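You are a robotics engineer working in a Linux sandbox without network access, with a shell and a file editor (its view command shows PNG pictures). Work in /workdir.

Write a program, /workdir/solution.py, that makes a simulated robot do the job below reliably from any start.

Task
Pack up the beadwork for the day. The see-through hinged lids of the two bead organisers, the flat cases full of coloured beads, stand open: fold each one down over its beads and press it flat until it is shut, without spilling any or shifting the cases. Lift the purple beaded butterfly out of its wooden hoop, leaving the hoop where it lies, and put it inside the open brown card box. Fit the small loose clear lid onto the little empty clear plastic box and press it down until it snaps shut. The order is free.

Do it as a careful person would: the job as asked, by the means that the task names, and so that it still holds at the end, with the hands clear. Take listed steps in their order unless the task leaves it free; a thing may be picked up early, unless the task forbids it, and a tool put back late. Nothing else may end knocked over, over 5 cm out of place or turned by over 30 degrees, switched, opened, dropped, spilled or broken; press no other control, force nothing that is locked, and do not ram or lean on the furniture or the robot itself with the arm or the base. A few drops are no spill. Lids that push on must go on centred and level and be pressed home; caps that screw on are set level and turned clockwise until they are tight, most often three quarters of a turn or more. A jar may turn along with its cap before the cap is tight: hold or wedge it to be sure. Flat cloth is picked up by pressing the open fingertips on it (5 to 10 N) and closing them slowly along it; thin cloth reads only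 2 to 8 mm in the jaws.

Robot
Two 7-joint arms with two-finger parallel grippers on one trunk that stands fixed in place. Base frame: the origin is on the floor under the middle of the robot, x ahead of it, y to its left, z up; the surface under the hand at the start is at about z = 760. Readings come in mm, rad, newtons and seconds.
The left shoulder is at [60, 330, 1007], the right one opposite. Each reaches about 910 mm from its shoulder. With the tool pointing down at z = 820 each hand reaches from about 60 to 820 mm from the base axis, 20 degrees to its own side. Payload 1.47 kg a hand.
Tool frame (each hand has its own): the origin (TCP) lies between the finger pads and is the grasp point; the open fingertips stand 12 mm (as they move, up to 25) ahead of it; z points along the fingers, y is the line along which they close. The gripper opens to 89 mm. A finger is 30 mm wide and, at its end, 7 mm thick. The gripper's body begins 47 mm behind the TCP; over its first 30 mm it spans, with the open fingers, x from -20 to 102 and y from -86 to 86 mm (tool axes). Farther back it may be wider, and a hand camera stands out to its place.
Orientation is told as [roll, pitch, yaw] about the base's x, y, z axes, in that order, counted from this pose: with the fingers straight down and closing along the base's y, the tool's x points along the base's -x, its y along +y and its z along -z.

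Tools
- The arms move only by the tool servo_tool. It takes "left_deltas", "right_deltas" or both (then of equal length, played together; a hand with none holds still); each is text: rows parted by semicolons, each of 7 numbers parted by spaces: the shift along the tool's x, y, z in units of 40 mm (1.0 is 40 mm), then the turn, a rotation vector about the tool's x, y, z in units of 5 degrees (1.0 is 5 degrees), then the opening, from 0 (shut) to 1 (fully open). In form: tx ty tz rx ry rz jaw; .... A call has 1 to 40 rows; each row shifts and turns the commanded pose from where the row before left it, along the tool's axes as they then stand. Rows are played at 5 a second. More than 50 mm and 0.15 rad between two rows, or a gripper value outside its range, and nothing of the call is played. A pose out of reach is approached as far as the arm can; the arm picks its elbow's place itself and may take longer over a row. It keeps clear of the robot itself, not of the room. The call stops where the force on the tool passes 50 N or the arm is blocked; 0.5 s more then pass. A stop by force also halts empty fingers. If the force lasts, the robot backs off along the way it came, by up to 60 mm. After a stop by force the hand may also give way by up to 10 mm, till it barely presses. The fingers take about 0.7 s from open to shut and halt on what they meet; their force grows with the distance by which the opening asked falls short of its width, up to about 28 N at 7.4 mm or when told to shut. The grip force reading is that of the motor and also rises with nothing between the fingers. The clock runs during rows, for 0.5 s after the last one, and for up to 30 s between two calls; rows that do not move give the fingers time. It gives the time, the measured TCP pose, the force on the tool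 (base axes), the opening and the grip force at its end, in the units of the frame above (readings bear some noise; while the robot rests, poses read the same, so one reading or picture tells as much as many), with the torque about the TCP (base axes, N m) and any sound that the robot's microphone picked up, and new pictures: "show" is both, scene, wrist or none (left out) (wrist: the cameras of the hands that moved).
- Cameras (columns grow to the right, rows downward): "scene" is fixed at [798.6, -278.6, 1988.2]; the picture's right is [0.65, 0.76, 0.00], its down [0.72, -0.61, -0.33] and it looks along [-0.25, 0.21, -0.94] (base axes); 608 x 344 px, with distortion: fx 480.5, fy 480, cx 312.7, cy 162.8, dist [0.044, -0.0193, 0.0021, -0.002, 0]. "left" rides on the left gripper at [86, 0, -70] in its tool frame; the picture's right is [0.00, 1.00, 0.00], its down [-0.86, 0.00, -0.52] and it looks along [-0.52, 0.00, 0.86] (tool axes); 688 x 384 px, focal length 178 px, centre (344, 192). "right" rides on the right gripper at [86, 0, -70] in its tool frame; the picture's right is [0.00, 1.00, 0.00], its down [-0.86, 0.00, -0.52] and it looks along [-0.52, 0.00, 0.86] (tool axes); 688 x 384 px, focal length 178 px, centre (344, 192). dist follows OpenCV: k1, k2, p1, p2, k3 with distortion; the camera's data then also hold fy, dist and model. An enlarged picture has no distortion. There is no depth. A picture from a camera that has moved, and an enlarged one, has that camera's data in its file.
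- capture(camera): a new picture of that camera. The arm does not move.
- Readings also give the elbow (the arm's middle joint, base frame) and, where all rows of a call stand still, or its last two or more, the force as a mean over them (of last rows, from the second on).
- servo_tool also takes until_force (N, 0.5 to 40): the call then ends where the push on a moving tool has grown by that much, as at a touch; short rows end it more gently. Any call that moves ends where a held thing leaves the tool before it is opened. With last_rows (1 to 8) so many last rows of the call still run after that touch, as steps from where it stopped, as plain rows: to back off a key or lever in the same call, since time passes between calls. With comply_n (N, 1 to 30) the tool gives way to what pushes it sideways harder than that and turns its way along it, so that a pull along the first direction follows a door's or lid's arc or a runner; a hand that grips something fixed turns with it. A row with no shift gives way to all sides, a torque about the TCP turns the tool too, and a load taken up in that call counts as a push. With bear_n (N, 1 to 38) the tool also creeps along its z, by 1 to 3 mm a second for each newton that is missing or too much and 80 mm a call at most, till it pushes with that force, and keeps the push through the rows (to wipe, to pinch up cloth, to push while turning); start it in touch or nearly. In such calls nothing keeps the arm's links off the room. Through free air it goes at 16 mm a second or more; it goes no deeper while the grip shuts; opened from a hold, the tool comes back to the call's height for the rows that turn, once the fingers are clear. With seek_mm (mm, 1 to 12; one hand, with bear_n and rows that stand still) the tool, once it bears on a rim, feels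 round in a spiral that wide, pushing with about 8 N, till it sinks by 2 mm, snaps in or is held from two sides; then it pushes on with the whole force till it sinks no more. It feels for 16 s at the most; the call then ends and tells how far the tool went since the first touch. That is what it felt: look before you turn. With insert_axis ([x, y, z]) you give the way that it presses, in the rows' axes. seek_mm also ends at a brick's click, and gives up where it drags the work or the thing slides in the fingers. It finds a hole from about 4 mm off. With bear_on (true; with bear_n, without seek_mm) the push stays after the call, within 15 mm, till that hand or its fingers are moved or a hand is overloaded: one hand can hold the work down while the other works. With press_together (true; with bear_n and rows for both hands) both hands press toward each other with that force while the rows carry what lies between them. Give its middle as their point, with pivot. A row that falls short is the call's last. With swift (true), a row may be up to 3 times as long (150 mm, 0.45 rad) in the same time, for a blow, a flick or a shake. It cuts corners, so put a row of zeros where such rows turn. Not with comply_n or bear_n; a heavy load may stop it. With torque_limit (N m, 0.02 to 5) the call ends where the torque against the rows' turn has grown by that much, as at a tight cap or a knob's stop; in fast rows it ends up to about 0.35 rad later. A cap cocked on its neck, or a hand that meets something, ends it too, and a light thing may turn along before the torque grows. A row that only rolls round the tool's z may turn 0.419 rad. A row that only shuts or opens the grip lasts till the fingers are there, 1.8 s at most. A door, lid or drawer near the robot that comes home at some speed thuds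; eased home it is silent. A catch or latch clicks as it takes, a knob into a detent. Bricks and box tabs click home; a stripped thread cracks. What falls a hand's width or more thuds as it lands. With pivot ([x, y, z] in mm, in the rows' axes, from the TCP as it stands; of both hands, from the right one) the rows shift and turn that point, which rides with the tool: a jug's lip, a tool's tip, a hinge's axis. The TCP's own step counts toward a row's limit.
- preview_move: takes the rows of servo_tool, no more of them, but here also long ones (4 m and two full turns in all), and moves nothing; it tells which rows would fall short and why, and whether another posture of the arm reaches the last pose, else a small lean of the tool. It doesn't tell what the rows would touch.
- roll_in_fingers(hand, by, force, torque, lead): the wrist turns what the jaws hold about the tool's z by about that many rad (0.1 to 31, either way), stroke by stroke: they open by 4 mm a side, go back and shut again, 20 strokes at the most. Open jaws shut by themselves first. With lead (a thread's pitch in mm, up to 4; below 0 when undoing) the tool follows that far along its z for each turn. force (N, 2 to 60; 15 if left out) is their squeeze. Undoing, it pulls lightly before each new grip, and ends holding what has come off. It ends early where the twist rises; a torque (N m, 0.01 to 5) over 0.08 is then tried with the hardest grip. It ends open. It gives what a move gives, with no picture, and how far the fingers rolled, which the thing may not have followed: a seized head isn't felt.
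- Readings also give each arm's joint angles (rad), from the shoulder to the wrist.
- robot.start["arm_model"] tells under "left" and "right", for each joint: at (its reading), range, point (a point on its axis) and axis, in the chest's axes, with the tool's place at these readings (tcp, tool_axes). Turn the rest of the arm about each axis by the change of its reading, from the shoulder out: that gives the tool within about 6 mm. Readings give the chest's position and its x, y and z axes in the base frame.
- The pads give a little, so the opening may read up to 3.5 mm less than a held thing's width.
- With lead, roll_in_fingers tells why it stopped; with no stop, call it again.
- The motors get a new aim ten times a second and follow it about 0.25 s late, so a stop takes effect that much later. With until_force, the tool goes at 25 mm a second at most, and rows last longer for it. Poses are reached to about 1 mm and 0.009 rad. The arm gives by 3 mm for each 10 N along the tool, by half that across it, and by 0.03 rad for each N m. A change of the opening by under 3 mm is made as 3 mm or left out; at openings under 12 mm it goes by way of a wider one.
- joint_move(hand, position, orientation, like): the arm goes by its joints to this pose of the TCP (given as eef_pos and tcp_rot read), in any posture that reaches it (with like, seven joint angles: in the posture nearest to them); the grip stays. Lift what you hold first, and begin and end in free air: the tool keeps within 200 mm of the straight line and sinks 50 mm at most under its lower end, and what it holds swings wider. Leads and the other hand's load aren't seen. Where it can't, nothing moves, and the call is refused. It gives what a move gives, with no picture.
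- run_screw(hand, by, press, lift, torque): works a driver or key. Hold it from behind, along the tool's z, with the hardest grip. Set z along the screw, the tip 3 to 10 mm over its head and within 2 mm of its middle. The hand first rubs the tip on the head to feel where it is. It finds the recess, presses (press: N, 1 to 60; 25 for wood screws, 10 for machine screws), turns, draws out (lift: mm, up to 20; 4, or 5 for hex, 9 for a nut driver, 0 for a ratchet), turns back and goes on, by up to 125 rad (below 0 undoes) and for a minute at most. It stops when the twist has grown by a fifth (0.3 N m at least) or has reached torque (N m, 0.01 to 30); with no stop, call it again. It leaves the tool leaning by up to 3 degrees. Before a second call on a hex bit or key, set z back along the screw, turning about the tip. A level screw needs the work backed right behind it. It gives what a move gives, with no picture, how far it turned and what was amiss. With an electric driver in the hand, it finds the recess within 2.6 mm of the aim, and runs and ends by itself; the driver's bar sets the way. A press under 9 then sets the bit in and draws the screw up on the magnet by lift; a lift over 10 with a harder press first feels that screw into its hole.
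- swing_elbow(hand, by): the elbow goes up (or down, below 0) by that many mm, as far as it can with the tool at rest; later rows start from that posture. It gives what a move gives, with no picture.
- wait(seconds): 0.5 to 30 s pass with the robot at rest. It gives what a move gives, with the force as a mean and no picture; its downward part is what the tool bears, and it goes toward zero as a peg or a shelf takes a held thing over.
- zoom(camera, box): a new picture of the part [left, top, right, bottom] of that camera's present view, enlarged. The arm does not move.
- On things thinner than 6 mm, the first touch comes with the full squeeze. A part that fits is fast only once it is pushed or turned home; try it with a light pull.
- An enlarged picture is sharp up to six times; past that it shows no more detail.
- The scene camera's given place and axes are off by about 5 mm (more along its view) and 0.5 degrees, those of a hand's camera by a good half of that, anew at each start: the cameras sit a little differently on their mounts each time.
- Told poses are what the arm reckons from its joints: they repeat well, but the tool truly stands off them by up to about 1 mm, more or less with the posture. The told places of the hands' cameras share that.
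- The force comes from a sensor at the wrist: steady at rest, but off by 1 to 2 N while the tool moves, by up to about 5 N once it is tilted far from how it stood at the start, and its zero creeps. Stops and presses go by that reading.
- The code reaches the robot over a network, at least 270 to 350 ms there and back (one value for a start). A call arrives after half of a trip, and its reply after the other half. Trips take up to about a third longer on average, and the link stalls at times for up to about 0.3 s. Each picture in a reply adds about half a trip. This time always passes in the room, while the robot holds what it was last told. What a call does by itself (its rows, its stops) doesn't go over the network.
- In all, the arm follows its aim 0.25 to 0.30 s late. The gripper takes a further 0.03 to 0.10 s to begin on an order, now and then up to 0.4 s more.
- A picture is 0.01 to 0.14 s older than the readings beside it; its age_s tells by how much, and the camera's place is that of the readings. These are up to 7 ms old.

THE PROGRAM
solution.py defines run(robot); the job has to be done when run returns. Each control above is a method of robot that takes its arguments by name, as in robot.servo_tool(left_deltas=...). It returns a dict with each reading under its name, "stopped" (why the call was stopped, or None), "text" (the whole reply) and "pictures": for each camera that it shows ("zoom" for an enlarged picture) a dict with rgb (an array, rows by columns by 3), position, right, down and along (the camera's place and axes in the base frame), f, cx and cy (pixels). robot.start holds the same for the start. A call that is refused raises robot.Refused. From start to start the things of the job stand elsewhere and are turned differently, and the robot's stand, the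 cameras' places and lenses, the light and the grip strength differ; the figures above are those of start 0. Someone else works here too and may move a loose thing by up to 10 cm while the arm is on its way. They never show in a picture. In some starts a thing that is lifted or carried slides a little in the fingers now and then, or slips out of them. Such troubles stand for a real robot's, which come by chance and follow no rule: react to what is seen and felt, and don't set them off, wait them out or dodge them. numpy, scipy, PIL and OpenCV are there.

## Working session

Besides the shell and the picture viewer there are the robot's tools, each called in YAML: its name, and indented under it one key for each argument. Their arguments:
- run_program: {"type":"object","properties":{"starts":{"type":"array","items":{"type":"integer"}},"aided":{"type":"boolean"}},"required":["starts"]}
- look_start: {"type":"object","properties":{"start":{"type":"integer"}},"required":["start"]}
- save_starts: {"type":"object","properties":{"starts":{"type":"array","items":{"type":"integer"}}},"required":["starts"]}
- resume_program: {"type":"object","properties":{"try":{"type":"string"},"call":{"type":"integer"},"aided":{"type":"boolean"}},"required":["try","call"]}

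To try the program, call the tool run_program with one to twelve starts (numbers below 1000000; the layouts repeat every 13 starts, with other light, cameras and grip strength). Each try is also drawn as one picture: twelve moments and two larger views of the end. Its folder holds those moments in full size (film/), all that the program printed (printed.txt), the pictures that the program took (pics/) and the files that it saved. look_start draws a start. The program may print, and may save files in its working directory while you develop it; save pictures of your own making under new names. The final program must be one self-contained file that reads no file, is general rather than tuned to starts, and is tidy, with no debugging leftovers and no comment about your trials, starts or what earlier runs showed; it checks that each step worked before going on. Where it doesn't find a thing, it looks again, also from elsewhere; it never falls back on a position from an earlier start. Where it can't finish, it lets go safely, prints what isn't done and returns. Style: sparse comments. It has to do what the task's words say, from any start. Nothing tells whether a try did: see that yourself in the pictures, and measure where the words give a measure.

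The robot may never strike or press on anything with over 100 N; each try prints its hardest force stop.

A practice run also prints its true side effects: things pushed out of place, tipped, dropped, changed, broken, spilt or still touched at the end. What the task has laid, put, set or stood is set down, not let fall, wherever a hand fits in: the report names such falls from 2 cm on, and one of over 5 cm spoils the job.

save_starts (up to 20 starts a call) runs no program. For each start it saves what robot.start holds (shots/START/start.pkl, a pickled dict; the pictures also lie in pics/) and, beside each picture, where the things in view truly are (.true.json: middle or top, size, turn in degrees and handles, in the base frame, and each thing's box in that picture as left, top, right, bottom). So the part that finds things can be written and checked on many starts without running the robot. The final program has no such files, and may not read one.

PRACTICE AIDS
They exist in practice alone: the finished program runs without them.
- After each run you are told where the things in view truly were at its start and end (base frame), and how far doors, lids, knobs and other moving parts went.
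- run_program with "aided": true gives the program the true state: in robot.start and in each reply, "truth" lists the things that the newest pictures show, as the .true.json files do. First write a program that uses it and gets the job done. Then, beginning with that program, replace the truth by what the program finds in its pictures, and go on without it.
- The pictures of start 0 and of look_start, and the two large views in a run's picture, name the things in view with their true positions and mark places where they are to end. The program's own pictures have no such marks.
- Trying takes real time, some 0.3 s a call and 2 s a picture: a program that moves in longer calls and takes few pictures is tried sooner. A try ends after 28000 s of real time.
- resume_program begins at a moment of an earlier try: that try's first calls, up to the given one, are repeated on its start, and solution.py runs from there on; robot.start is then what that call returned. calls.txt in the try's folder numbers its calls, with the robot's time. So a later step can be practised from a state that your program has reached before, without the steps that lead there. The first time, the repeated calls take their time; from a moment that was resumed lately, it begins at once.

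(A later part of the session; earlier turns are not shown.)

```bash
cd /workdir && ls dev && wc -l dev/core.py dev/see.py dev/fine.py dev/job.py && cat dev/see.py
```

```text
cb.pkl
core.py
dv.py
e1.py
e10.py
e11.py
e2.py
e3.py
e4.py
e5.py
e6.py
e7.py
e8.py
e9.py
final.py
fine.py
fly.pkl
inj.py
inj_b.py
inj_l.py
inj_m.py
inj_m2.py
inj_t.py
job.py
jt.py
lib0.py
m0.png
m12.png
m6.png
mk.sh
mont.py
outl.py
prog.py
q1.py
q2.py
s1.py
s2.py
see.py
st.py
summ.py
summ2.py
t.png
t1.py
t10.py
t11.py
t12.py
t13.py
t14.py
t15.py
t16.py
t17.py
t18.py
t19.py
t2.png
t2.py
t20.py
t21.py
t22.py
t23.py
t24.py
t3.py
t4.py
t5.py
t6.py
t7.py
t8.py
t9.py
tile.py
util.py
x1.py
x2.py
x3.py
  315 dev/core.py
  178 dev/see.py
  148 dev/fine.py
  528 dev/job.py
 1169 total


# ---------------------------------------------------------------- shapes of the things

CHROMA = [1.5]


def blur(image, sigma):
    return cv2.GaussianBlur(image, (0, 0), sigma)


def blueness(rgb):
    return np.log((rgb[..., 2] + 12) / (rgb[..., 0] + 12))


def purpleness(rgb):
    return np.clip((np.log((rgb[..., 2] + 14) / (rgb[..., 1] + 14)) - 0.15) / 0.3, 0, 1)


def darkness(rgb):
    return -np.log(rgb.mean(-1) + 12)


def rounded(length, width, radius):
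    corners = []
    for k, (su, sv) in enumerate([(1, 1), (-1, 1), (-1, -1), (1, -1)]):
        middle = np.array([su * (length / 2 - radius), sv * (width / 2 - radius)])
        corners += [middle + radius * toward(a)[:2] for a in np.linspace(k, k + 1, 7) * np.pi / 2]
    return np.array(corners + corners[:1])


def along(lines, spacing):
    """Points on these polylines, and the normals there (outward on anticlockwise ones)."""
    points, normals = [], []
    for line in lines:
        for a, b in zip(line[:-1], line[1:]):
            a, d = np.asarray(a, float), np.subtract(b, a)
            n = max(1, round(np.hypot(*d) / spacing))
            points += [a + d * (i + 0.5) / n for i in range(n)]
            normals += [np.array([d[1], -d[0]]) / np.hypot(*d)] * n
    return np.array(points), np.array(normals)


def band(outlines, near, far, spacing):
    """Points that lie between near and far outside the outlines (below 0: inside)."""
    span = np.abs(np.vstack(outlines)).max() + max(far, 0) + spacing
    ticks = np.arange(-span, span, spacing)
    ticks -= ticks.mean()
    contours = [np.array(o, np.float32) for o in outlines]
    return np.array([(u, v) for u in ticks for v in ticks
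                     if near <= -max(cv2.pointPolygonTest(c, (u, v), True) for c in contours) <= far])


class Shape:
    """A thing as seen from above: its edges, and a colour that sets it off."""

    def __init__(self, name, height, period, least, lines, colour, more, less, weight, bluest=np.inf):
        self.name, self.height, self.period, self.least, self.bluest = name, height, period, least, bluest
        self.edge, normals = along(lines, 1.5)
        self.slant = np.arctan2(normals[:, 1], normals[:, 0])
        self.colour, self.more, self.less, self.weight = colour, more, less, weight
        self.radius = np.linalg.norm(np.vstack([self.edge, more, less]), axis=1).max()

    def terms(self, angle):
        """For each layer of a plan: the points to read and their weights."""
        R, n = spin(angle)[:2, :2].T, len(self.edge)
        weights = np.r_[np.full(len(self.more), 1 / len(self.more)), np.full(len(self.less), -1 / len(self.less))]
        return [(self.edge @ R, np.cos(2 * (self.slant + angle)) / n),
                (self.edge @ R, np.sin(2 * (self.slant + angle)) / n),
                (np.vstack([self.more, self.less]) @ R, self.weight * weights)]


def organiser(name, columns, rows, knuckle):
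    u, v = columns * 15, rows * 15
    lines = [rounded(2 * u + 3, 2 * v + 3, 9)]
    lines += [[(x, -v), (x, v)] for x in range(30 - u, u, 30)] + [[(-u, y), (u, y)] for y in range(30 - v, v, 30)]
    rim = [rounded(2 * u + 4, 2 * v + 4, 9)]
    shape = Shape(name, 23, np.pi, 0.66, lines, darkness, band(rim, 4, 10, 3), band(rim, -6, 0, 3), 0.15)
    shape.outline, shape.width, shape.knuckle = rim, 2 * v + 4, knuckle
    return shape


def clear_thing(name, height, *size):
    outline = [rounded(*size)]
    shape = Shape(name, height, np.pi, 0.9, outline, blueness, band(outline, -99, -2, 2), band(outline, 3, 12, 2), 1.0)
    shape.outline = outline
    return shape


WING = np.array([(15, 8), (18.5, 13), (22.5, 25), (24.5, 40), (24, 51), (21.5, 59.5), (15, 64), (7, 61.5), (0, 56),
                 (-8, 46), (-14, 37), (-20, 38), (-30, 33), (-40, 28.5), (-45, 27.5), (-59, 31.5), (-63, 29.5),
                 (-63, 25), (-57, 21.5), (-49, 18.5), (-43, 13), (-34, 2), (-25, 2.7), (-10, 5), (0, 6), (15, 8)])
WINGS = [WING, WING[::-1] * [1, -1]]
FEELER = np.array([62.0, -5.0])
LID_DEPTH = 5.0
CARD_RIM = [rounded(148, 128, 1)]

ORGANISERS = [organiser("long organiser", 8, 3, 68), organiser("wide organiser", 6, 4, 55)]
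BUTTERFLY = Shape("butterfly", 16, 2 * np.pi, 0.95, WINGS, purpleness,
                  band(WINGS, -99, -1, 2), band(WINGS, 1, 12, 2), 1.0)
CARD_BOX = Shape("card box", 35, np.pi, 0.75, CARD_RIM, darkness,
                 band(CARD_RIM, -12, -2, 3), band(CARD_RIM, -99, -30, 3), 0.5, bluest=-0.17)
SMALL_BOX = clear_thing("small box", 17.6, 50.4, 40.4, 7.5)
SMALL_LID = clear_thing("small lid", 5, 53, 43, 9)


# ---------------------------------------------------------------- finding them

class Sighting:
    def __init__(self, place, angle, score=0.0):
        self.place, self.angle, self.score, self.opacity = place, angle, score, 0.0

    def pose(self):
        return Pose(self.place, spin(self.angle))


def plan(view, shape, centre, z, half, grain):
    """The view redrawn from above at height z, as layers: edge direction (two) and colour."""
    ticks = np.arange(-round(half / grain), round(half / grain) + 1) * grain
    x, y = np.meshgrid(centre[0] + ticks, centre[1] + ticks)
    depth = np.linalg.norm(point(centre, z) - view.origin)
    smooth = blur(view.rgb.astype(np.float32), max(0.3, 0.4 * grain * view.focal[0] / depth))
    rgb = view.sample(np.dstack([x, y, np.full_like(x, z)]), smooth)
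    usable = blueness(rgb) < shape.bluest
    seen = cv2.erode(usable.astype(np.uint8), np.ones((3, 3)))
    if seen.sum() < 50:
        return None
    rgb = np.where(usable[..., None], rgb, np.median(rgb[usable], 0)).astype(np.float32)
    level = np.log(rgb + 25)
    if shape.colour is blueness and CHROMA[0]:
        # Only changes of tint count for clear things: a pattern may show through them.
        level = np.dstack([rgb[..., 2] - rgb[..., 0]] * 2) / CHROMA[0]
    gx, gy = (cv2.Scharr(level, -1, *d, scale=1 / 32) * seen[..., None] for d in ((1, 0), (0, 1)))
    xx, yy, xy = (blur((a * b).mean(2), 0.8) for a, b in ((gx, gx), (gy, gy), (gx, gy)))
    strength = xx + yy + 0.025 ** 2
    return [(xx - yy) / strength, 2 * xy / strength, shape.colour(rgb).astype(np.float32)]


def match(view, shape, centre, z, span, grain, count=1, taken=()):
    """The best fits of the shape within span of centre, off the outlines that are taken."""
    pad, reach = int(shape.radius / grain) + 2, int(span / grain)
    layers = plan(view, shape, centre, z, (pad + reach) * grain, grain)
    if layers is None:
        return []
    angles = np.linspace(0, shape.period, int(shape.period * shape.radius / max(1.5 * grain, 3)), endpoint=False)
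    scores = []
    for angle in angles:
        total = 0
        for layer, (points, weights) in zip(layers, shape.terms(angle)):
            kernel = np.zeros((2 * pad + 1,) * 2, np.float32)
            cells = np.round(points / grain).astype(int) + pad
            np.add.at(kernel, (cells[:, 1], cells[:, 0]), weights)
            total = total + cv2.matchTemplate(layer, kernel, cv2.TM_CCORR)
        scores.append(total)
    best, turned = np.max(scores, 0), np.argmax(scores, 0)
    for outline in taken:
        cv2.fillPoly(best, [np.round((outline - centre[:2]) / grain + reach).astype(np.int32)], -9)

    def misfit(pose):
        total = 0.0
        for layer, (points, weights) in zip(layers, shape.terms(pose[2] / shape.radius)):
            cells = (points + pose[:2]) / grain + pad + reach
            total -= map_coordinates(layer, cells.T[::-1], order=1, mode="nearest") @ weights
        return total

    found = []
    for _ in range(count):
        row, column = np.unravel_index(best.argmax(), best.shape)
        if best[row, column] < 0:
            break
        guess = np.array([(column - reach) * grain, (row - reach) * grain, angles[turned[row, column]] * shape.radius])
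        fit = minimize(misfit, guess, method="Nelder-Mead", options={
            "initial_simplex": guess + grain * np.vstack([np.zeros(3), np.eye(3)]), "xatol": 0.03, "fatol": 1e-4})
        place = point(centre[:2] + fit.x[:2], z)
        if all(cv2.pointPolygonTest(o.astype(np.float32), place[:2].tolist(), False) < 0 for o in taken):
            found.append(Sighting(place, fit.x[2] / shape.radius, -fit.fun))
        cv2.circle(best, (int(column), int(row)), int(0.8 * shape.radius / grain), -9, -1)
    return sorted(found, key=lambda s: -s.score)
```

```bash
cd /workdir && cat dev/job.py
```

```text
# ---------------------------------------------------------------- the job

class Job:
    def __init__(self, robot):
        self.robot = robot
        self.arms = [Arm(robot, "left"), Arm(robot, "right")]
        self.known = {}
        self.lid_home, self.told_apart = None, False

    def use(self, arm):
        for other in self.arms:
            if other is not arm:
                other.park()
        if not arm.calibrated:
            arm.calibrate()
        return arm

    def clear_hands(self):
        for arm in self.arms:
            arm.park()

    def handiest(self, *places):
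        def cost(arm):
            distances = [arm.away(place) for place in places]
            return max(distances) + 12 * max(0, 280 - min(distances)) + 150 * arm.balks

        return min(self.arms, key=cost)

    def taken(self, shape):
        """Outlines of the known things that could be mistaken for this one."""
        others = {BUTTERFLY: [], SMALL_LID: ORGANISERS + [SMALL_BOX], ORGANISERS[0]: [], ORGANISERS[1]: ORGANISERS[:1]}
        return [s.place[:2] + 1.1 * o.outline[0] @ spin(s.angle)[:2, :2].T
                for o, s in self.known.items() if o in others.get(shape, ORGANISERS)]

    def spot(self, view, shape, centre, span, coarse=1.0, count=1):
        grain = coarse * (1.0 if shape.radius < 60 else 1.5)
        return match(view, shape, centre, TABLE + shape.height, span, grain, count, self.taken(shape))

    def scene(self):
        self.clear_hands()
        return View(self.robot.capture(camera="scene")["pictures"]["scene"])

    def candidates(self, view, shape, centre=WORKSPACE, span=460):
        return [s for s in self.spot(view, shape, centre, span, 2.0, 4) if s.score > 0.75 * shape.least]

    def survey(self):
        for arm in self.arms:
            arm.park(unwind=True)
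        view = self.scene()
        for shape in ORGANISERS + [BUTTERFLY, CARD_BOX, SMALL_BOX, SMALL_LID]:
            for found in self.candidates(view, shape)[:1]:
                self.known[shape] = found

    def guesses(self, shape):
        """Where it was, then what the scene camera suggests, then what the hands see across the table."""
        if shape in self.known:
            yield self.known[shape].place
        for found in self.candidates(self.scene(), shape)[:3]:
            yield found.place
        for xy in ((380, 0), (380, 300), (380, -300), (680, -200), (680, 200)):
            place = point(xy, TABLE)
            arm = self.use(self.handiest(place))
            arm.opening = 89
            arm.travel(*arm.over(place, 380))
            for found in self.candidates(arm.look(square(place, 260)), shape, place, 220)[:2]:
                yield found.place

    def find(self, shape, arm=None):
        """Brings a hand's camera over the thing; gives the arm, the view and the sighting."""
        for place in self.guesses(shape):
            looker = self.use(arm or self.handiest(place))
            looker.opening = 89
            for _ in range(4):
                if shape in (SMALL_BOX, SMALL_LID):
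                    pose = looker.beside(place, 150)
                else:
                    pose = looker.over(place - 45 * toward(looker.outward(place)) * (shape in ORGANISERS), 330)
                looker.travel(*pose)
                view, found = self.sight(looker, shape, place)
                if found is None:
                    break
                if gap(found.place, place) < 30:
                    self.known[shape] = found
                    return looker, view, found
                place = found.place
        raise Failed("the %s is not to be seen" % shape.name)

    def sight(self, arm, shape, place, hidden=False):
        """Looks for the thing at the place, then round about it; the hand may hide part of it."""
        for span in (25, 125):
            view = arm.look(square(place, span + 0.85 * shape.radius))
            for found in self.spot(view, shape, place, span, count=1 if span < 50 else 3):
                say("sight", shape.name, found.place, np.degrees(found.angle), found.score)  #D
                if hidden and found.score > 0.6 * shape.least:
                    return view, found
                if found.score > shape.least and self.genuine(view, shape, found):
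                    return view, found
        return view, None

    def genuine(self, view, shape, found):
        """Checks the card box by its plain floor, and a small clear thing by its rim, which sharpens its place."""
        if shape not in (SMALL_BOX, SMALL_LID):
            return shape is not CARD_BOX or clutter(view, found.pose()) < 0.022
        pose, share = max((fit_rim(view, shape, Pose(found.place, spin(found.angle + quarter)))
                           for quarter in (0, np.pi / 2)), key=lambda fit: fit[1])
        found.place, found.angle, found.opacity = pose.p, bearing(pose.R[:, 0]), opacity(view, pose)
        say("genuine", shape.name, show(pose), share, "opacity", found.opacity)  #D
        return share > (0.4 if found.score > 1.05 else 0.6)

    def still_there(self, arm, shape, found, slack):
        """A fresh sighting; fails if the thing has gone further than slack."""
        fresh = self.sight(arm, shape, found.place)[1]
        if fresh:
            self.known[shape] = fresh
        if not fresh or gap(fresh.place, found.place) > slack:
            raise Failed("the %s is no longer where it was" % shape.name)
        return fresh

    def carry(self, arm, shape, way, step=20.0):
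        arm.follow(way, step=step, angle=0.09)
        say("carry", arm.p, arm.width, arm.reply[arm.side + "_gripper_force"])  #D
        if not arm.holding:
            self.known[shape].place = point(arm.p, TABLE + shape.height)
            raise Failed("the %s slipped out" % shape.name)
        if np.linalg.norm(arm.p - way[-1][0]) > 7:
            arm.balks += 1
            raise Failed("the %s hand did not get there" % arm.side)

    def put_lid_back(self, arm):
        (p, R, lift), arm.source = arm.source, None
        above = arm.within_reach(p + lift * UP, R, 3)
        rise = point(arm.aim_p, max(arm.aim_p[2], above[0][2])), arm.aim_R
        self.carry(arm, SMALL_LID, [rise] + arm.arc(rise, above))
        arm.follow([(p, R), (p - 40 * UP, R)], step=2, until_force=1.5)
        self.known[SMALL_LID].place = point(p, TABLE + SMALL_LID.height)

    def let_go(self):
        """Sets down what the hands hold and draws them up."""
        for arm in self.arms:
            if arm.holding and arm.width < 20:
                # The butterfly stays where it has got to: its hanging wings would wedge in the hoop.
                arm.touch(arm.p[2] - TABLE, 1.5, 2.0)
                self.known[BUTTERFLY].place = point(arm.p, TABLE + BUTTERFLY.height)
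            elif arm.holding and arm.source:
                with suppress(Failed):
                    self.put_lid_back(arm)
            if arm.holding:
                arm.grip(min(arm.width + 14, 89), 3)
            arm.source = None
            if arm.p[2] < TABLE + 90:
                arm.move(point(arm.p, TABLE + 95), step=15)

    # ------------------------------------------------------------ organisers

    def shut_organiser(self, shape):
        arm, view, found = self.find(shape)
        d = closing_direction(view, shape, found)
        R, span = tool(bearing(d), rad(25)), shape.width + 6

        def on_lid(degrees, r, clear):
            """The shut fingers this far off the lid's outer face, r from the hinge."""
            a = rad(degrees)
            up, out = np.cos(a) * d + np.sin(a) * UP, np.cos(a) * UP - np.sin(a) * d
            hinge = point(found.place - (shape.width / 2 + 3) * d, TABLE + 21)
            return hinge + r * up + (clear + 15 * abs(out @ R[:, 0])) * out - 25 * R[:, 2], R

        def height(r, force=0):
            """Feels how high the lid lies there, then presses on it."""
            arm.move(*on_lid(0, r, 18), step=25)
            if not arm.touch(20, 1.5, 1.0):
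                raise Failed("no lid on the %s" % shape.name)
            start = arm.p.copy()
            level = (start + R @ [-15, 0, 25])[2] - TABLE
            say("lid height", r, level)  #D
            if force and level < 36:
                # The arm gives outward under load; aiming inward keeps the case from sliding.
                arm.touch(45, force, 1.2, -0.22 * toward(arm.outward(start)) - UP)
                say("pressed", arm.reply["stopped"] is not None, arm.p - start)  #D
            arm.move(start + 12 * UP, step=10)
            return level

        arm.opening = 0
        behind = on_lid(112, span - 30, 10)[0]
        arm.travel(point(behind, CRUISE), R)
        found = self.still_there(arm, shape, found, 12)
        if arm.move(behind, step=5, until_force=5):
            raise Failed("something is behind the lid of the %s" % shape.name)
        if arm.follow([on_lid(a, span - 30, 8) for a in (105, 92, 80, 70, 60, 50)], step=5, until_force=8):
            raise Failed("the lid of the %s does not fold" % shape.name)
        arm.move(*on_lid(0, span - 30, 110))
        found = self.still_there(arm, shape, found, 12)
        arm.move(on_lid(0, span - 2, 60)[0])
        for force in (28, 36):
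            height(span - 2, force)
            front, back = height(span - 2), height(35)
            if 23 < front < back + 0.9:
                return
        raise Failed("the lid of the %s does not catch" % shape.name)

    # ------------------------------------------------------------ butterfly

    def measure_butterfly(self, arm, found):
        p, R = arm.over(found.place, 195)
        views = []
        for side in (1, -1):
            arm.move(*arm.within_reach(p + side * 60 * R[:, 1], R))
            views.append(arm.look(square(found.place, 85)))
        fits = (fit_butterfly(views, Pose(point(found.place, TABLE + z), spin(found.angle)), [5, 5, 10, 10, 15, 5])
                for z in (14, 32))
        pose, share = max(fits, key=lambda fit: fit[1])
        say("butterfly", show(pose), share)  #D
        if share < 0.3:
            raise Failed("the butterfly is no longer where it was")
        return pose

    @staticmethod
    def pinch(pose, heading, lean):
        """The hand's pose that has the fingers' lowest corners beside the butterfly's body."""
        R = pose.R @ tool(heading, lean)
        return pose.at([5, 0, 0]) - R @ [-15, 0, 25], R

    def pinches(self, arm, pose):
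        """The headings and leans at which this arm reaches the butterfly, the most upright first."""
        for lean, heading in product(rad(range(15, 60, 5)), (0, np.pi)):
            p, R = self.pinch(pose, heading, lean)
            if arm.reaches(p, R, 5) and abs(wrap(bearing(R[:, 0]) - arm.outward(p))) < rad(150):
                yield heading, lean

    def lift_butterfly(self):
        """Pinches its body; gives the arm, and the butterfly's pose in the hand."""
        def ease(arm):
            leans = [lean for _, lean in self.pinches(arm, found.pose())]
            return min(leans + [9]) + 0.3 * arm.balks, arm.away(found.place)

        looker, _, found = self.find(BUTTERFLY)
        arm = min(self.arms, key=ease)
        if arm is not looker:
            found = self.find(BUTTERFLY, arm)[2]
        pose = self.measure_butterfly(arm, found)
        for heading, lean in self.pinches(arm, pose):
            p, R = self.pinch(pose, heading, lean)
            way = arm.arc((arm.aim_p, arm.aim_R), (p + 45 * UP, R))
            if arm.can(way + [(p - 4 * UP, R)]):
                break
        else:
            arm.balks += 1
            raise Failed("the butterfly is out of reach")
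        arm.opening = 24
        arm.follow(way)
        arm.move(p + 16 * UP, R, step=15)
        view = arm.look(pose.at([[35, 70, 0], [35, -70, 0], [-45, 0, 0]]))
        fresh, share = fit_butterfly([view], pose, [3, 3, 0.5, 0.5, 1, 3])
        say("relook", arm.side, np.degrees(lean), heading, show(fresh), share)  #D
        if share < 0.25 or gap(fresh.p, pose.p) > 5:
            raise Failed("the butterfly is no longer where it was")
        p, R = self.pinch(fresh, heading, lean)
        arm.settle(p + 5 * UP, R, step=8)
        arm.touch(13, 1.5, 0.8)
        say("corner", fresh.R.T @ (arm.p + arm.R @ [-15, 0, 25] - fresh.p), arm.reply[arm.side + "_ft_force"])  #D
        arm.grip(7, 5)
        say("gripped", arm.width, arm.reply[arm.side + "_gripper_force"])  #D
        held = Pose(arm.p, arm.R).local(fresh)
        # Drawn forward as it rises, in case a tail is tucked under the hoop.
        arm.follow([(arm.aim_p + 7 * toward(bearing(fresh.R[:, 0])) + z * UP, R) for z in (3.5, 15)], step=2.5)
        say("lifted", arm.width, arm.reply[arm.side + "_gripper_force"])  #D
        if not arm.holding:
            raise Failed("the fingers missed the butterfly")
        return arm, held

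    def box_butterfly(self):
        box = self.find(CARD_BOX)[2]
        arm, held = self.lift_butterfly()
        height = TABLE + 90  # its wings hang down

        def in_box(angle, z):
            """The hand's pose that has the butterfly level in the middle of the box."""
            hull = np.vstack(WINGS + [FEELER]) @ spin(angle)[:2, :2].T
            middle = spin(box.angle) @ point((hull.max(0) + hull.min(0)) / 2, 0)
            return Pose(point(box.place - middle, z), spin(box.angle + angle)).hand(held)

        def awkward(angle):
            p, R = in_box(angle, height)
            twist = abs(wrap(bearing(R[:, 0]) - arm.outward(p)))
            return twist + 2 * (abs(np.sin(angle)) > 0.6) + max(0, 300 - arm.away(p - 247 * R[:, 2])) / 25

        rise = height - (arm.p + arm.R @ held.p)[2]
        self.carry(arm, BUTTERFLY, [arm.within_reach(arm.aim_p + rise * UP, arm.aim_R, 3)], 10)
        for angle in sorted(rad([24, -24, 156, -156, 57, -57, 123, -123]), key=awkward):
            way = arm.arc((arm.aim_p, arm.aim_R), in_box(angle, height))
            if arm.can(way + [in_box(angle, TABLE)]):
                break
        else:
            arm.balks += 1
            raise Failed("the card box is out of reach")
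        say("angle", np.degrees(angle), "rel", np.degrees(wrap(bearing(way[-1][1][:, 0]) - arm.outward(way[-1][0]))))  #D
        self.carry(arm, BUTTERFLY, way)
        for _ in range(5):
            fresh = self.sight(arm, CARD_BOX, box.place, hidden=True)[1]
            if not fresh:
                raise Failed("the card box is no longer where it was")
            near = gap(fresh.place, box.place) < 8
            box.place = fresh.place
            box.angle += near * wrap(fresh.angle - box.angle, np.pi / 2)
            self.carry(arm, BUTTERFLY, [in_box(angle, height)])
            if near:
                break
        arm.settle(*in_box(angle, height - 10), step=8)
        arm.touch(80, 1.5, 2.0)
        say("set down", arm.p + arm.R @ held.p, arm.holding)  #D
        arm.move(arm.aim_p + 1.2 * UP)
        arm.grip(22, 4)
        arm.move(point(arm.aim_p, TABLE + 90), step=10)
        self.known[BUTTERFLY].place = point(box.place, TABLE + BUTTERFLY.height)
        box = self.find(CARD_BOX, arm)[2]
        pose = self.measure_butterfly(arm, self.find(BUTTERFLY, arm)[2])
        if gap(pose.p, box.place) > 35 or pose.p[2] > TABLE + 22:
            raise Failed("the butterfly does not lie in the box")

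    # ------------------------------------------------------------ small lid

    @staticmethod
    def astride(arm, found, z):
        """The hand's pose that has the fingers on the long sides of the small box or lid."""
        out = arm.outward(found.place)
        return point(found.place, z), tool(out + wrap(found.angle - out, np.pi))

    def grip_lid(self, arm, lid):
        """Shuts the fingers; the lid is known by its width."""
        arm.grip(34, 3)
        say("gripped", arm.width, arm.reply[arm.side + "_gripper_force"], arm.p)  #D
        if not arm.holding or arm.width < 42:
            return False
        self.lid_home = self.lid_home or Sighting(lid.place.copy(), lid.angle)
        p, R = self.astride(arm, self.lid_home, TABLE + 25)
        arm.source = p - (lid.place - arm.p) @ arm.R[:, 0] * R[:, 0], R, 45
        return True

    def lift_lid(self, arm, found):
        """Takes the lid by its long sides; gives its pose in the hand."""
        arm.opening = 49.5
        arm.follow(arm.arc((arm.aim_p, arm.aim_R), self.astride(arm, found, TABLE + 95)))
        arm.move(point(found.place, TABLE + 62))
        heading = found.angle
        found = self.still_there(arm, SMALL_LID, found, 12)
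        R = spin(wrap(found.angle - heading, np.pi)) @ arm.aim_R
        arm.settle(point(found.place, TABLE + 34), R, step=15)
        arm.touch(16)
        say("table", arm.p)  #D
        if arm.p[2] > TABLE + 28:
            raise Failed("the fingers came down on something")
        arm.move(arm.aim_p + 1.5 * UP)
        if not self.grip_lid(arm, found):
            if arm.holding and arm.width > 39:
                self.swap()
                self.told_apart = True
            raise Failed("the fingers missed the small lid")
        self.told_apart = True
        return Pose(np.array([0, 0, 24.4 - LID_DEPTH]), np.diag([1.0, -1.0, -1.0]))

    def clear_box(self):
        """Takes off a lid that may have fallen on the box or against it."""
        arm, _, box = self.find(SMALL_BOX, self.handiest(self.known[SMALL_BOX].place, self.lid_home.place))
        seen = self.spot(arm.look(square(box.place, 85)), SMALL_LID, box.place, 60, count=3)
        say("clear sees", *["%s %.2f %.2f" % (s.place - box.place, np.degrees(s.angle), s.score) for s in seen])  #D
        if seen and seen[0].score > 0.45:
            # It leans on the box: the fingers take its lower end.
            lid = self.known[SMALL_LID] = seen[0]
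            away = bearing(lid.place - box.place)
            axis = away + wrap(lid.angle - away, np.pi / 2)
            beyond = np.clip(48 - gap(lid.place, box.place), 0, 15)
            p, R = self.astride(arm, Sighting(lid.place + beyond * toward(axis), axis), TABLE + 26.5)
        else:
            lid = box
            p, R = self.astride(arm, box, TABLE + 32)
            p += np.clip((self.known[SMALL_LID].place - p) @ R[:, 0], -15, 15) * R[:, 0]
        arm.opening = 75
        arm.follow(arm.arc((arm.aim_p, arm.aim_R), (p + 40 * UP, R)))
        if not arm.touch(40, 1.5, 1.5) and self.grip_lid(arm, lid):
            self.put_lid_back(arm)
        say("clear", arm.p, arm.width)  #D
        self.let_go()

    def turn_lid_over(self):
        """Stands it on its end, draws its top over and lets it lie down."""
        arm, _, lid = self.find(SMALL_LID)
        heading = bearing(self.astride(arm, lid, 0)[1][:, 0])

        def by_corners(height, lean):
            R = tool(heading, rad(lean))
            return point(lid.place + 12 * toward(heading), TABLE + height) - R @ [15, 0, 24.2], R

        arm.opening = 51
        arm.follow(arm.arc((arm.aim_p, arm.aim_R), by_corners(60, -25)))
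        arm.settle(*by_corners(12, -25), step=15)
        arm.touch(18)
        arm.move(arm.aim_p + 1.5 * UP)
        arm.grip(34, 3)
        arm.source = arm.p, arm.R, 15
        say("corners", arm.p, arm.width, arm.reply[arm.side + "_gripper_force"])  #D
        self.carry(arm, SMALL_LID, [by_corners(15, -25), by_corners(46, 20), by_corners(48, 55)], 10)
        arm.touch(22, 3)
        say("stood", arm.p + arm.R @ [15, 0, 24.2], arm.reply[arm.side + "_ft_force"])  #D
        arm.move(arm.aim_p - 24 * toward(heading) - 6 * UP, step=2)
        say("drawn", arm.p + arm.R @ [15, 0, 24.2], arm.reply[arm.side + "_ft_force"], arm.width)  #D
        arm.source = None
        self.let_go()
        lid.place -= 35 * toward(heading)

    def swap(self):
        self.known[SMALL_BOX], self.known[SMALL_LID] = self.known[SMALL_LID], self.known[SMALL_BOX]

    def find_box_and_lid(self):
        """They look alike, but less of the table shows through the box."""
        for _ in range(3):
            box = self.find(SMALL_BOX)[2]
            arm = self.handiest(box.place, self.known.get(SMALL_LID, box).place)
            lid = self.find(SMALL_LID, arm)[2]
            if lid.opacity > box.opacity and not self.told_apart:
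                self.swap()
            elif arm is self.handiest(box.place, lid.place):
                break
        return arm, box, lid

    def cap_box(self):
        if self.lid_home and gap(self.known[SMALL_LID].place, self.known[SMALL_BOX].place) < 70:
            self.clear_box()
        arm, box, lid = self.find_box_and_lid()
        held = self.lift_lid(arm, lid)
        arm.snapped = False
        carry = partial(self.carry, arm, SMALL_LID)

        def on_box(offset, tilt=0.0):
            """The hand's pose that has the lid's lower rim this far off the box's rim, one corner down."""
            out = arm.outward(box.place)
            frame = spin(out + wrap(box.angle - out, np.pi))
            R = frame @ turn(tilt * np.array([-0.066, 0.052, 0]))
            rim = point(box.place, TABLE + SMALL_BOX.height)
            return Pose(rim + frame @ offset + LID_DEPTH * R[:, 2], R).hand(held)

        def lid_height():
            return (arm.p + arm.R @ held.p)[2] - LID_DEPTH - TABLE - SMALL_BOX.height

        carry([(point(arm.aim_p, TABLE + 68), arm.aim_R)], 8)
        for corner in (1, -1, 1, -1):
            for _ in range(4):
                carry(arm.arc((arm.aim_p, arm.aim_R), on_box([-44, 0, 26])))
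                fresh = self.sight(arm, SMALL_BOX, box.place)[1]
                if not fresh:
                    raise Failed("the small box is no longer where it was")
                near = gap(fresh.place, box.place) < 8 and abs(wrap(fresh.angle - box.angle, np.pi)) < 0.15
                box = self.known[SMALL_BOX] = fresh
                if near:
                    break
            hand = Pose(arm.p, arm.R)
            view = arm.look(square(hand.at(held.p), 38))
            pose = fit_rim(view, SMALL_LID, Pose(hand.at(held.p), hand.R @ held.R), [3, 0.3, 0.1, 0.1, 0.1, 0.3],
                           lambda points: np.abs(points[:, 1]) < 20)[0]
            say("lid in hand", show(hand.local(pose)))  #D
            held = hand.local(pose)

            # Hook one corner of the lid over the box's, draw it home and lay the lid level.
            over, home = corner * np.array([2.3, 2.3, 0]), corner * np.array([-1.8, -1.8, 0])
            carry([on_box(over + 12 * UP, corner)], 10)
            arm.settle(*on_box(over + 5 * UP, corner), step=5)
            arm.touch(8, 1.5, 0.6)
            z = lid_height()
            arm.move(*on_box(over + (z + 1.1) * UP, corner))
            arm.move(*on_box(home + (z + 1.1) * UP, corner), step=1.2)
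            arm.follow([on_box(home + z * UP, corner / 2), on_box(home + (z - 1.3) * UP)], step=0.4, angle=0.02)
            arm.touch(5, 2.5, 0.6)
            say("hook", z, "seated", lid_height(), arm.p, arm.reply[arm.side + "_ft_force"])  #D
            if lid_height() < z - 1.0:
                for _ in range(2):
                    if not arm.snapped:
                        arm.touch(8, 12, 0.6)
                        say("pressed", lid_height(), arm.reply[arm.side + "_ft_force"])  #D
            if arm.snapped:
                break
            carry([(arm.aim_p + 14 * UP, arm.aim_R)], 3)
        else:
            # A fall may have left it upside down.
            self.let_go()
            self.turn_lid_over()
            raise Failed("the small lid does not snap on")
        arm.move(arm.aim_p + 2 * UP)
        arm.grip(56, 3)
        arm.source = None
        arm.move(point(arm.aim_p, TABLE + 95), step=10)
        arm.look(square(box.place, 50))  #D

    # ------------------------------------------------------------ all of it

    def do(self):
        steps = [("look over the table", self.survey)]
        steps += [("shut the " + shape.name, partial(self.shut_organiser, shape)) for shape in ORGANISERS]
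        steps += [("snap the small lid on", self.cap_box),
                  ("put the butterfly in the card box", self.box_butterfly),
                  ("take the hands away", self.clear_hands)]
        steps = [s for s in steps if not ONLY or any(w in s[0] for w in ONLY + ["look", "hands"])]  #D
        undone = [name for name, step in steps if not self.attempt(name, step)]
        print("Not done: " + "; ".join(undone) if undone else "All done.")

    def attempt(self, name, step):
        for arm in self.arms:
            arm.balks = 0
        for _ in range(TRIES):
            try:
                step()
                return True
            except (Failed, self.robot.Refused) as trouble:
                print("Trying to %s: %s." % (name, trouble))
                say("FAILED", trouble)  #D
                self.let_go()
        return False


ONLY = []  #D


def run(robot):
    try:  #D
        Job(robot).do()
    finally:  #D
        pickle.dump(LOG, open("log.pkl", "wb"))  #D
        pickle.dump(JOINTS, open("joints.pkl", "wb"))  #D
        open("dbg.txt", "w").write("\n".join(DBG) + "\n")  #D
```

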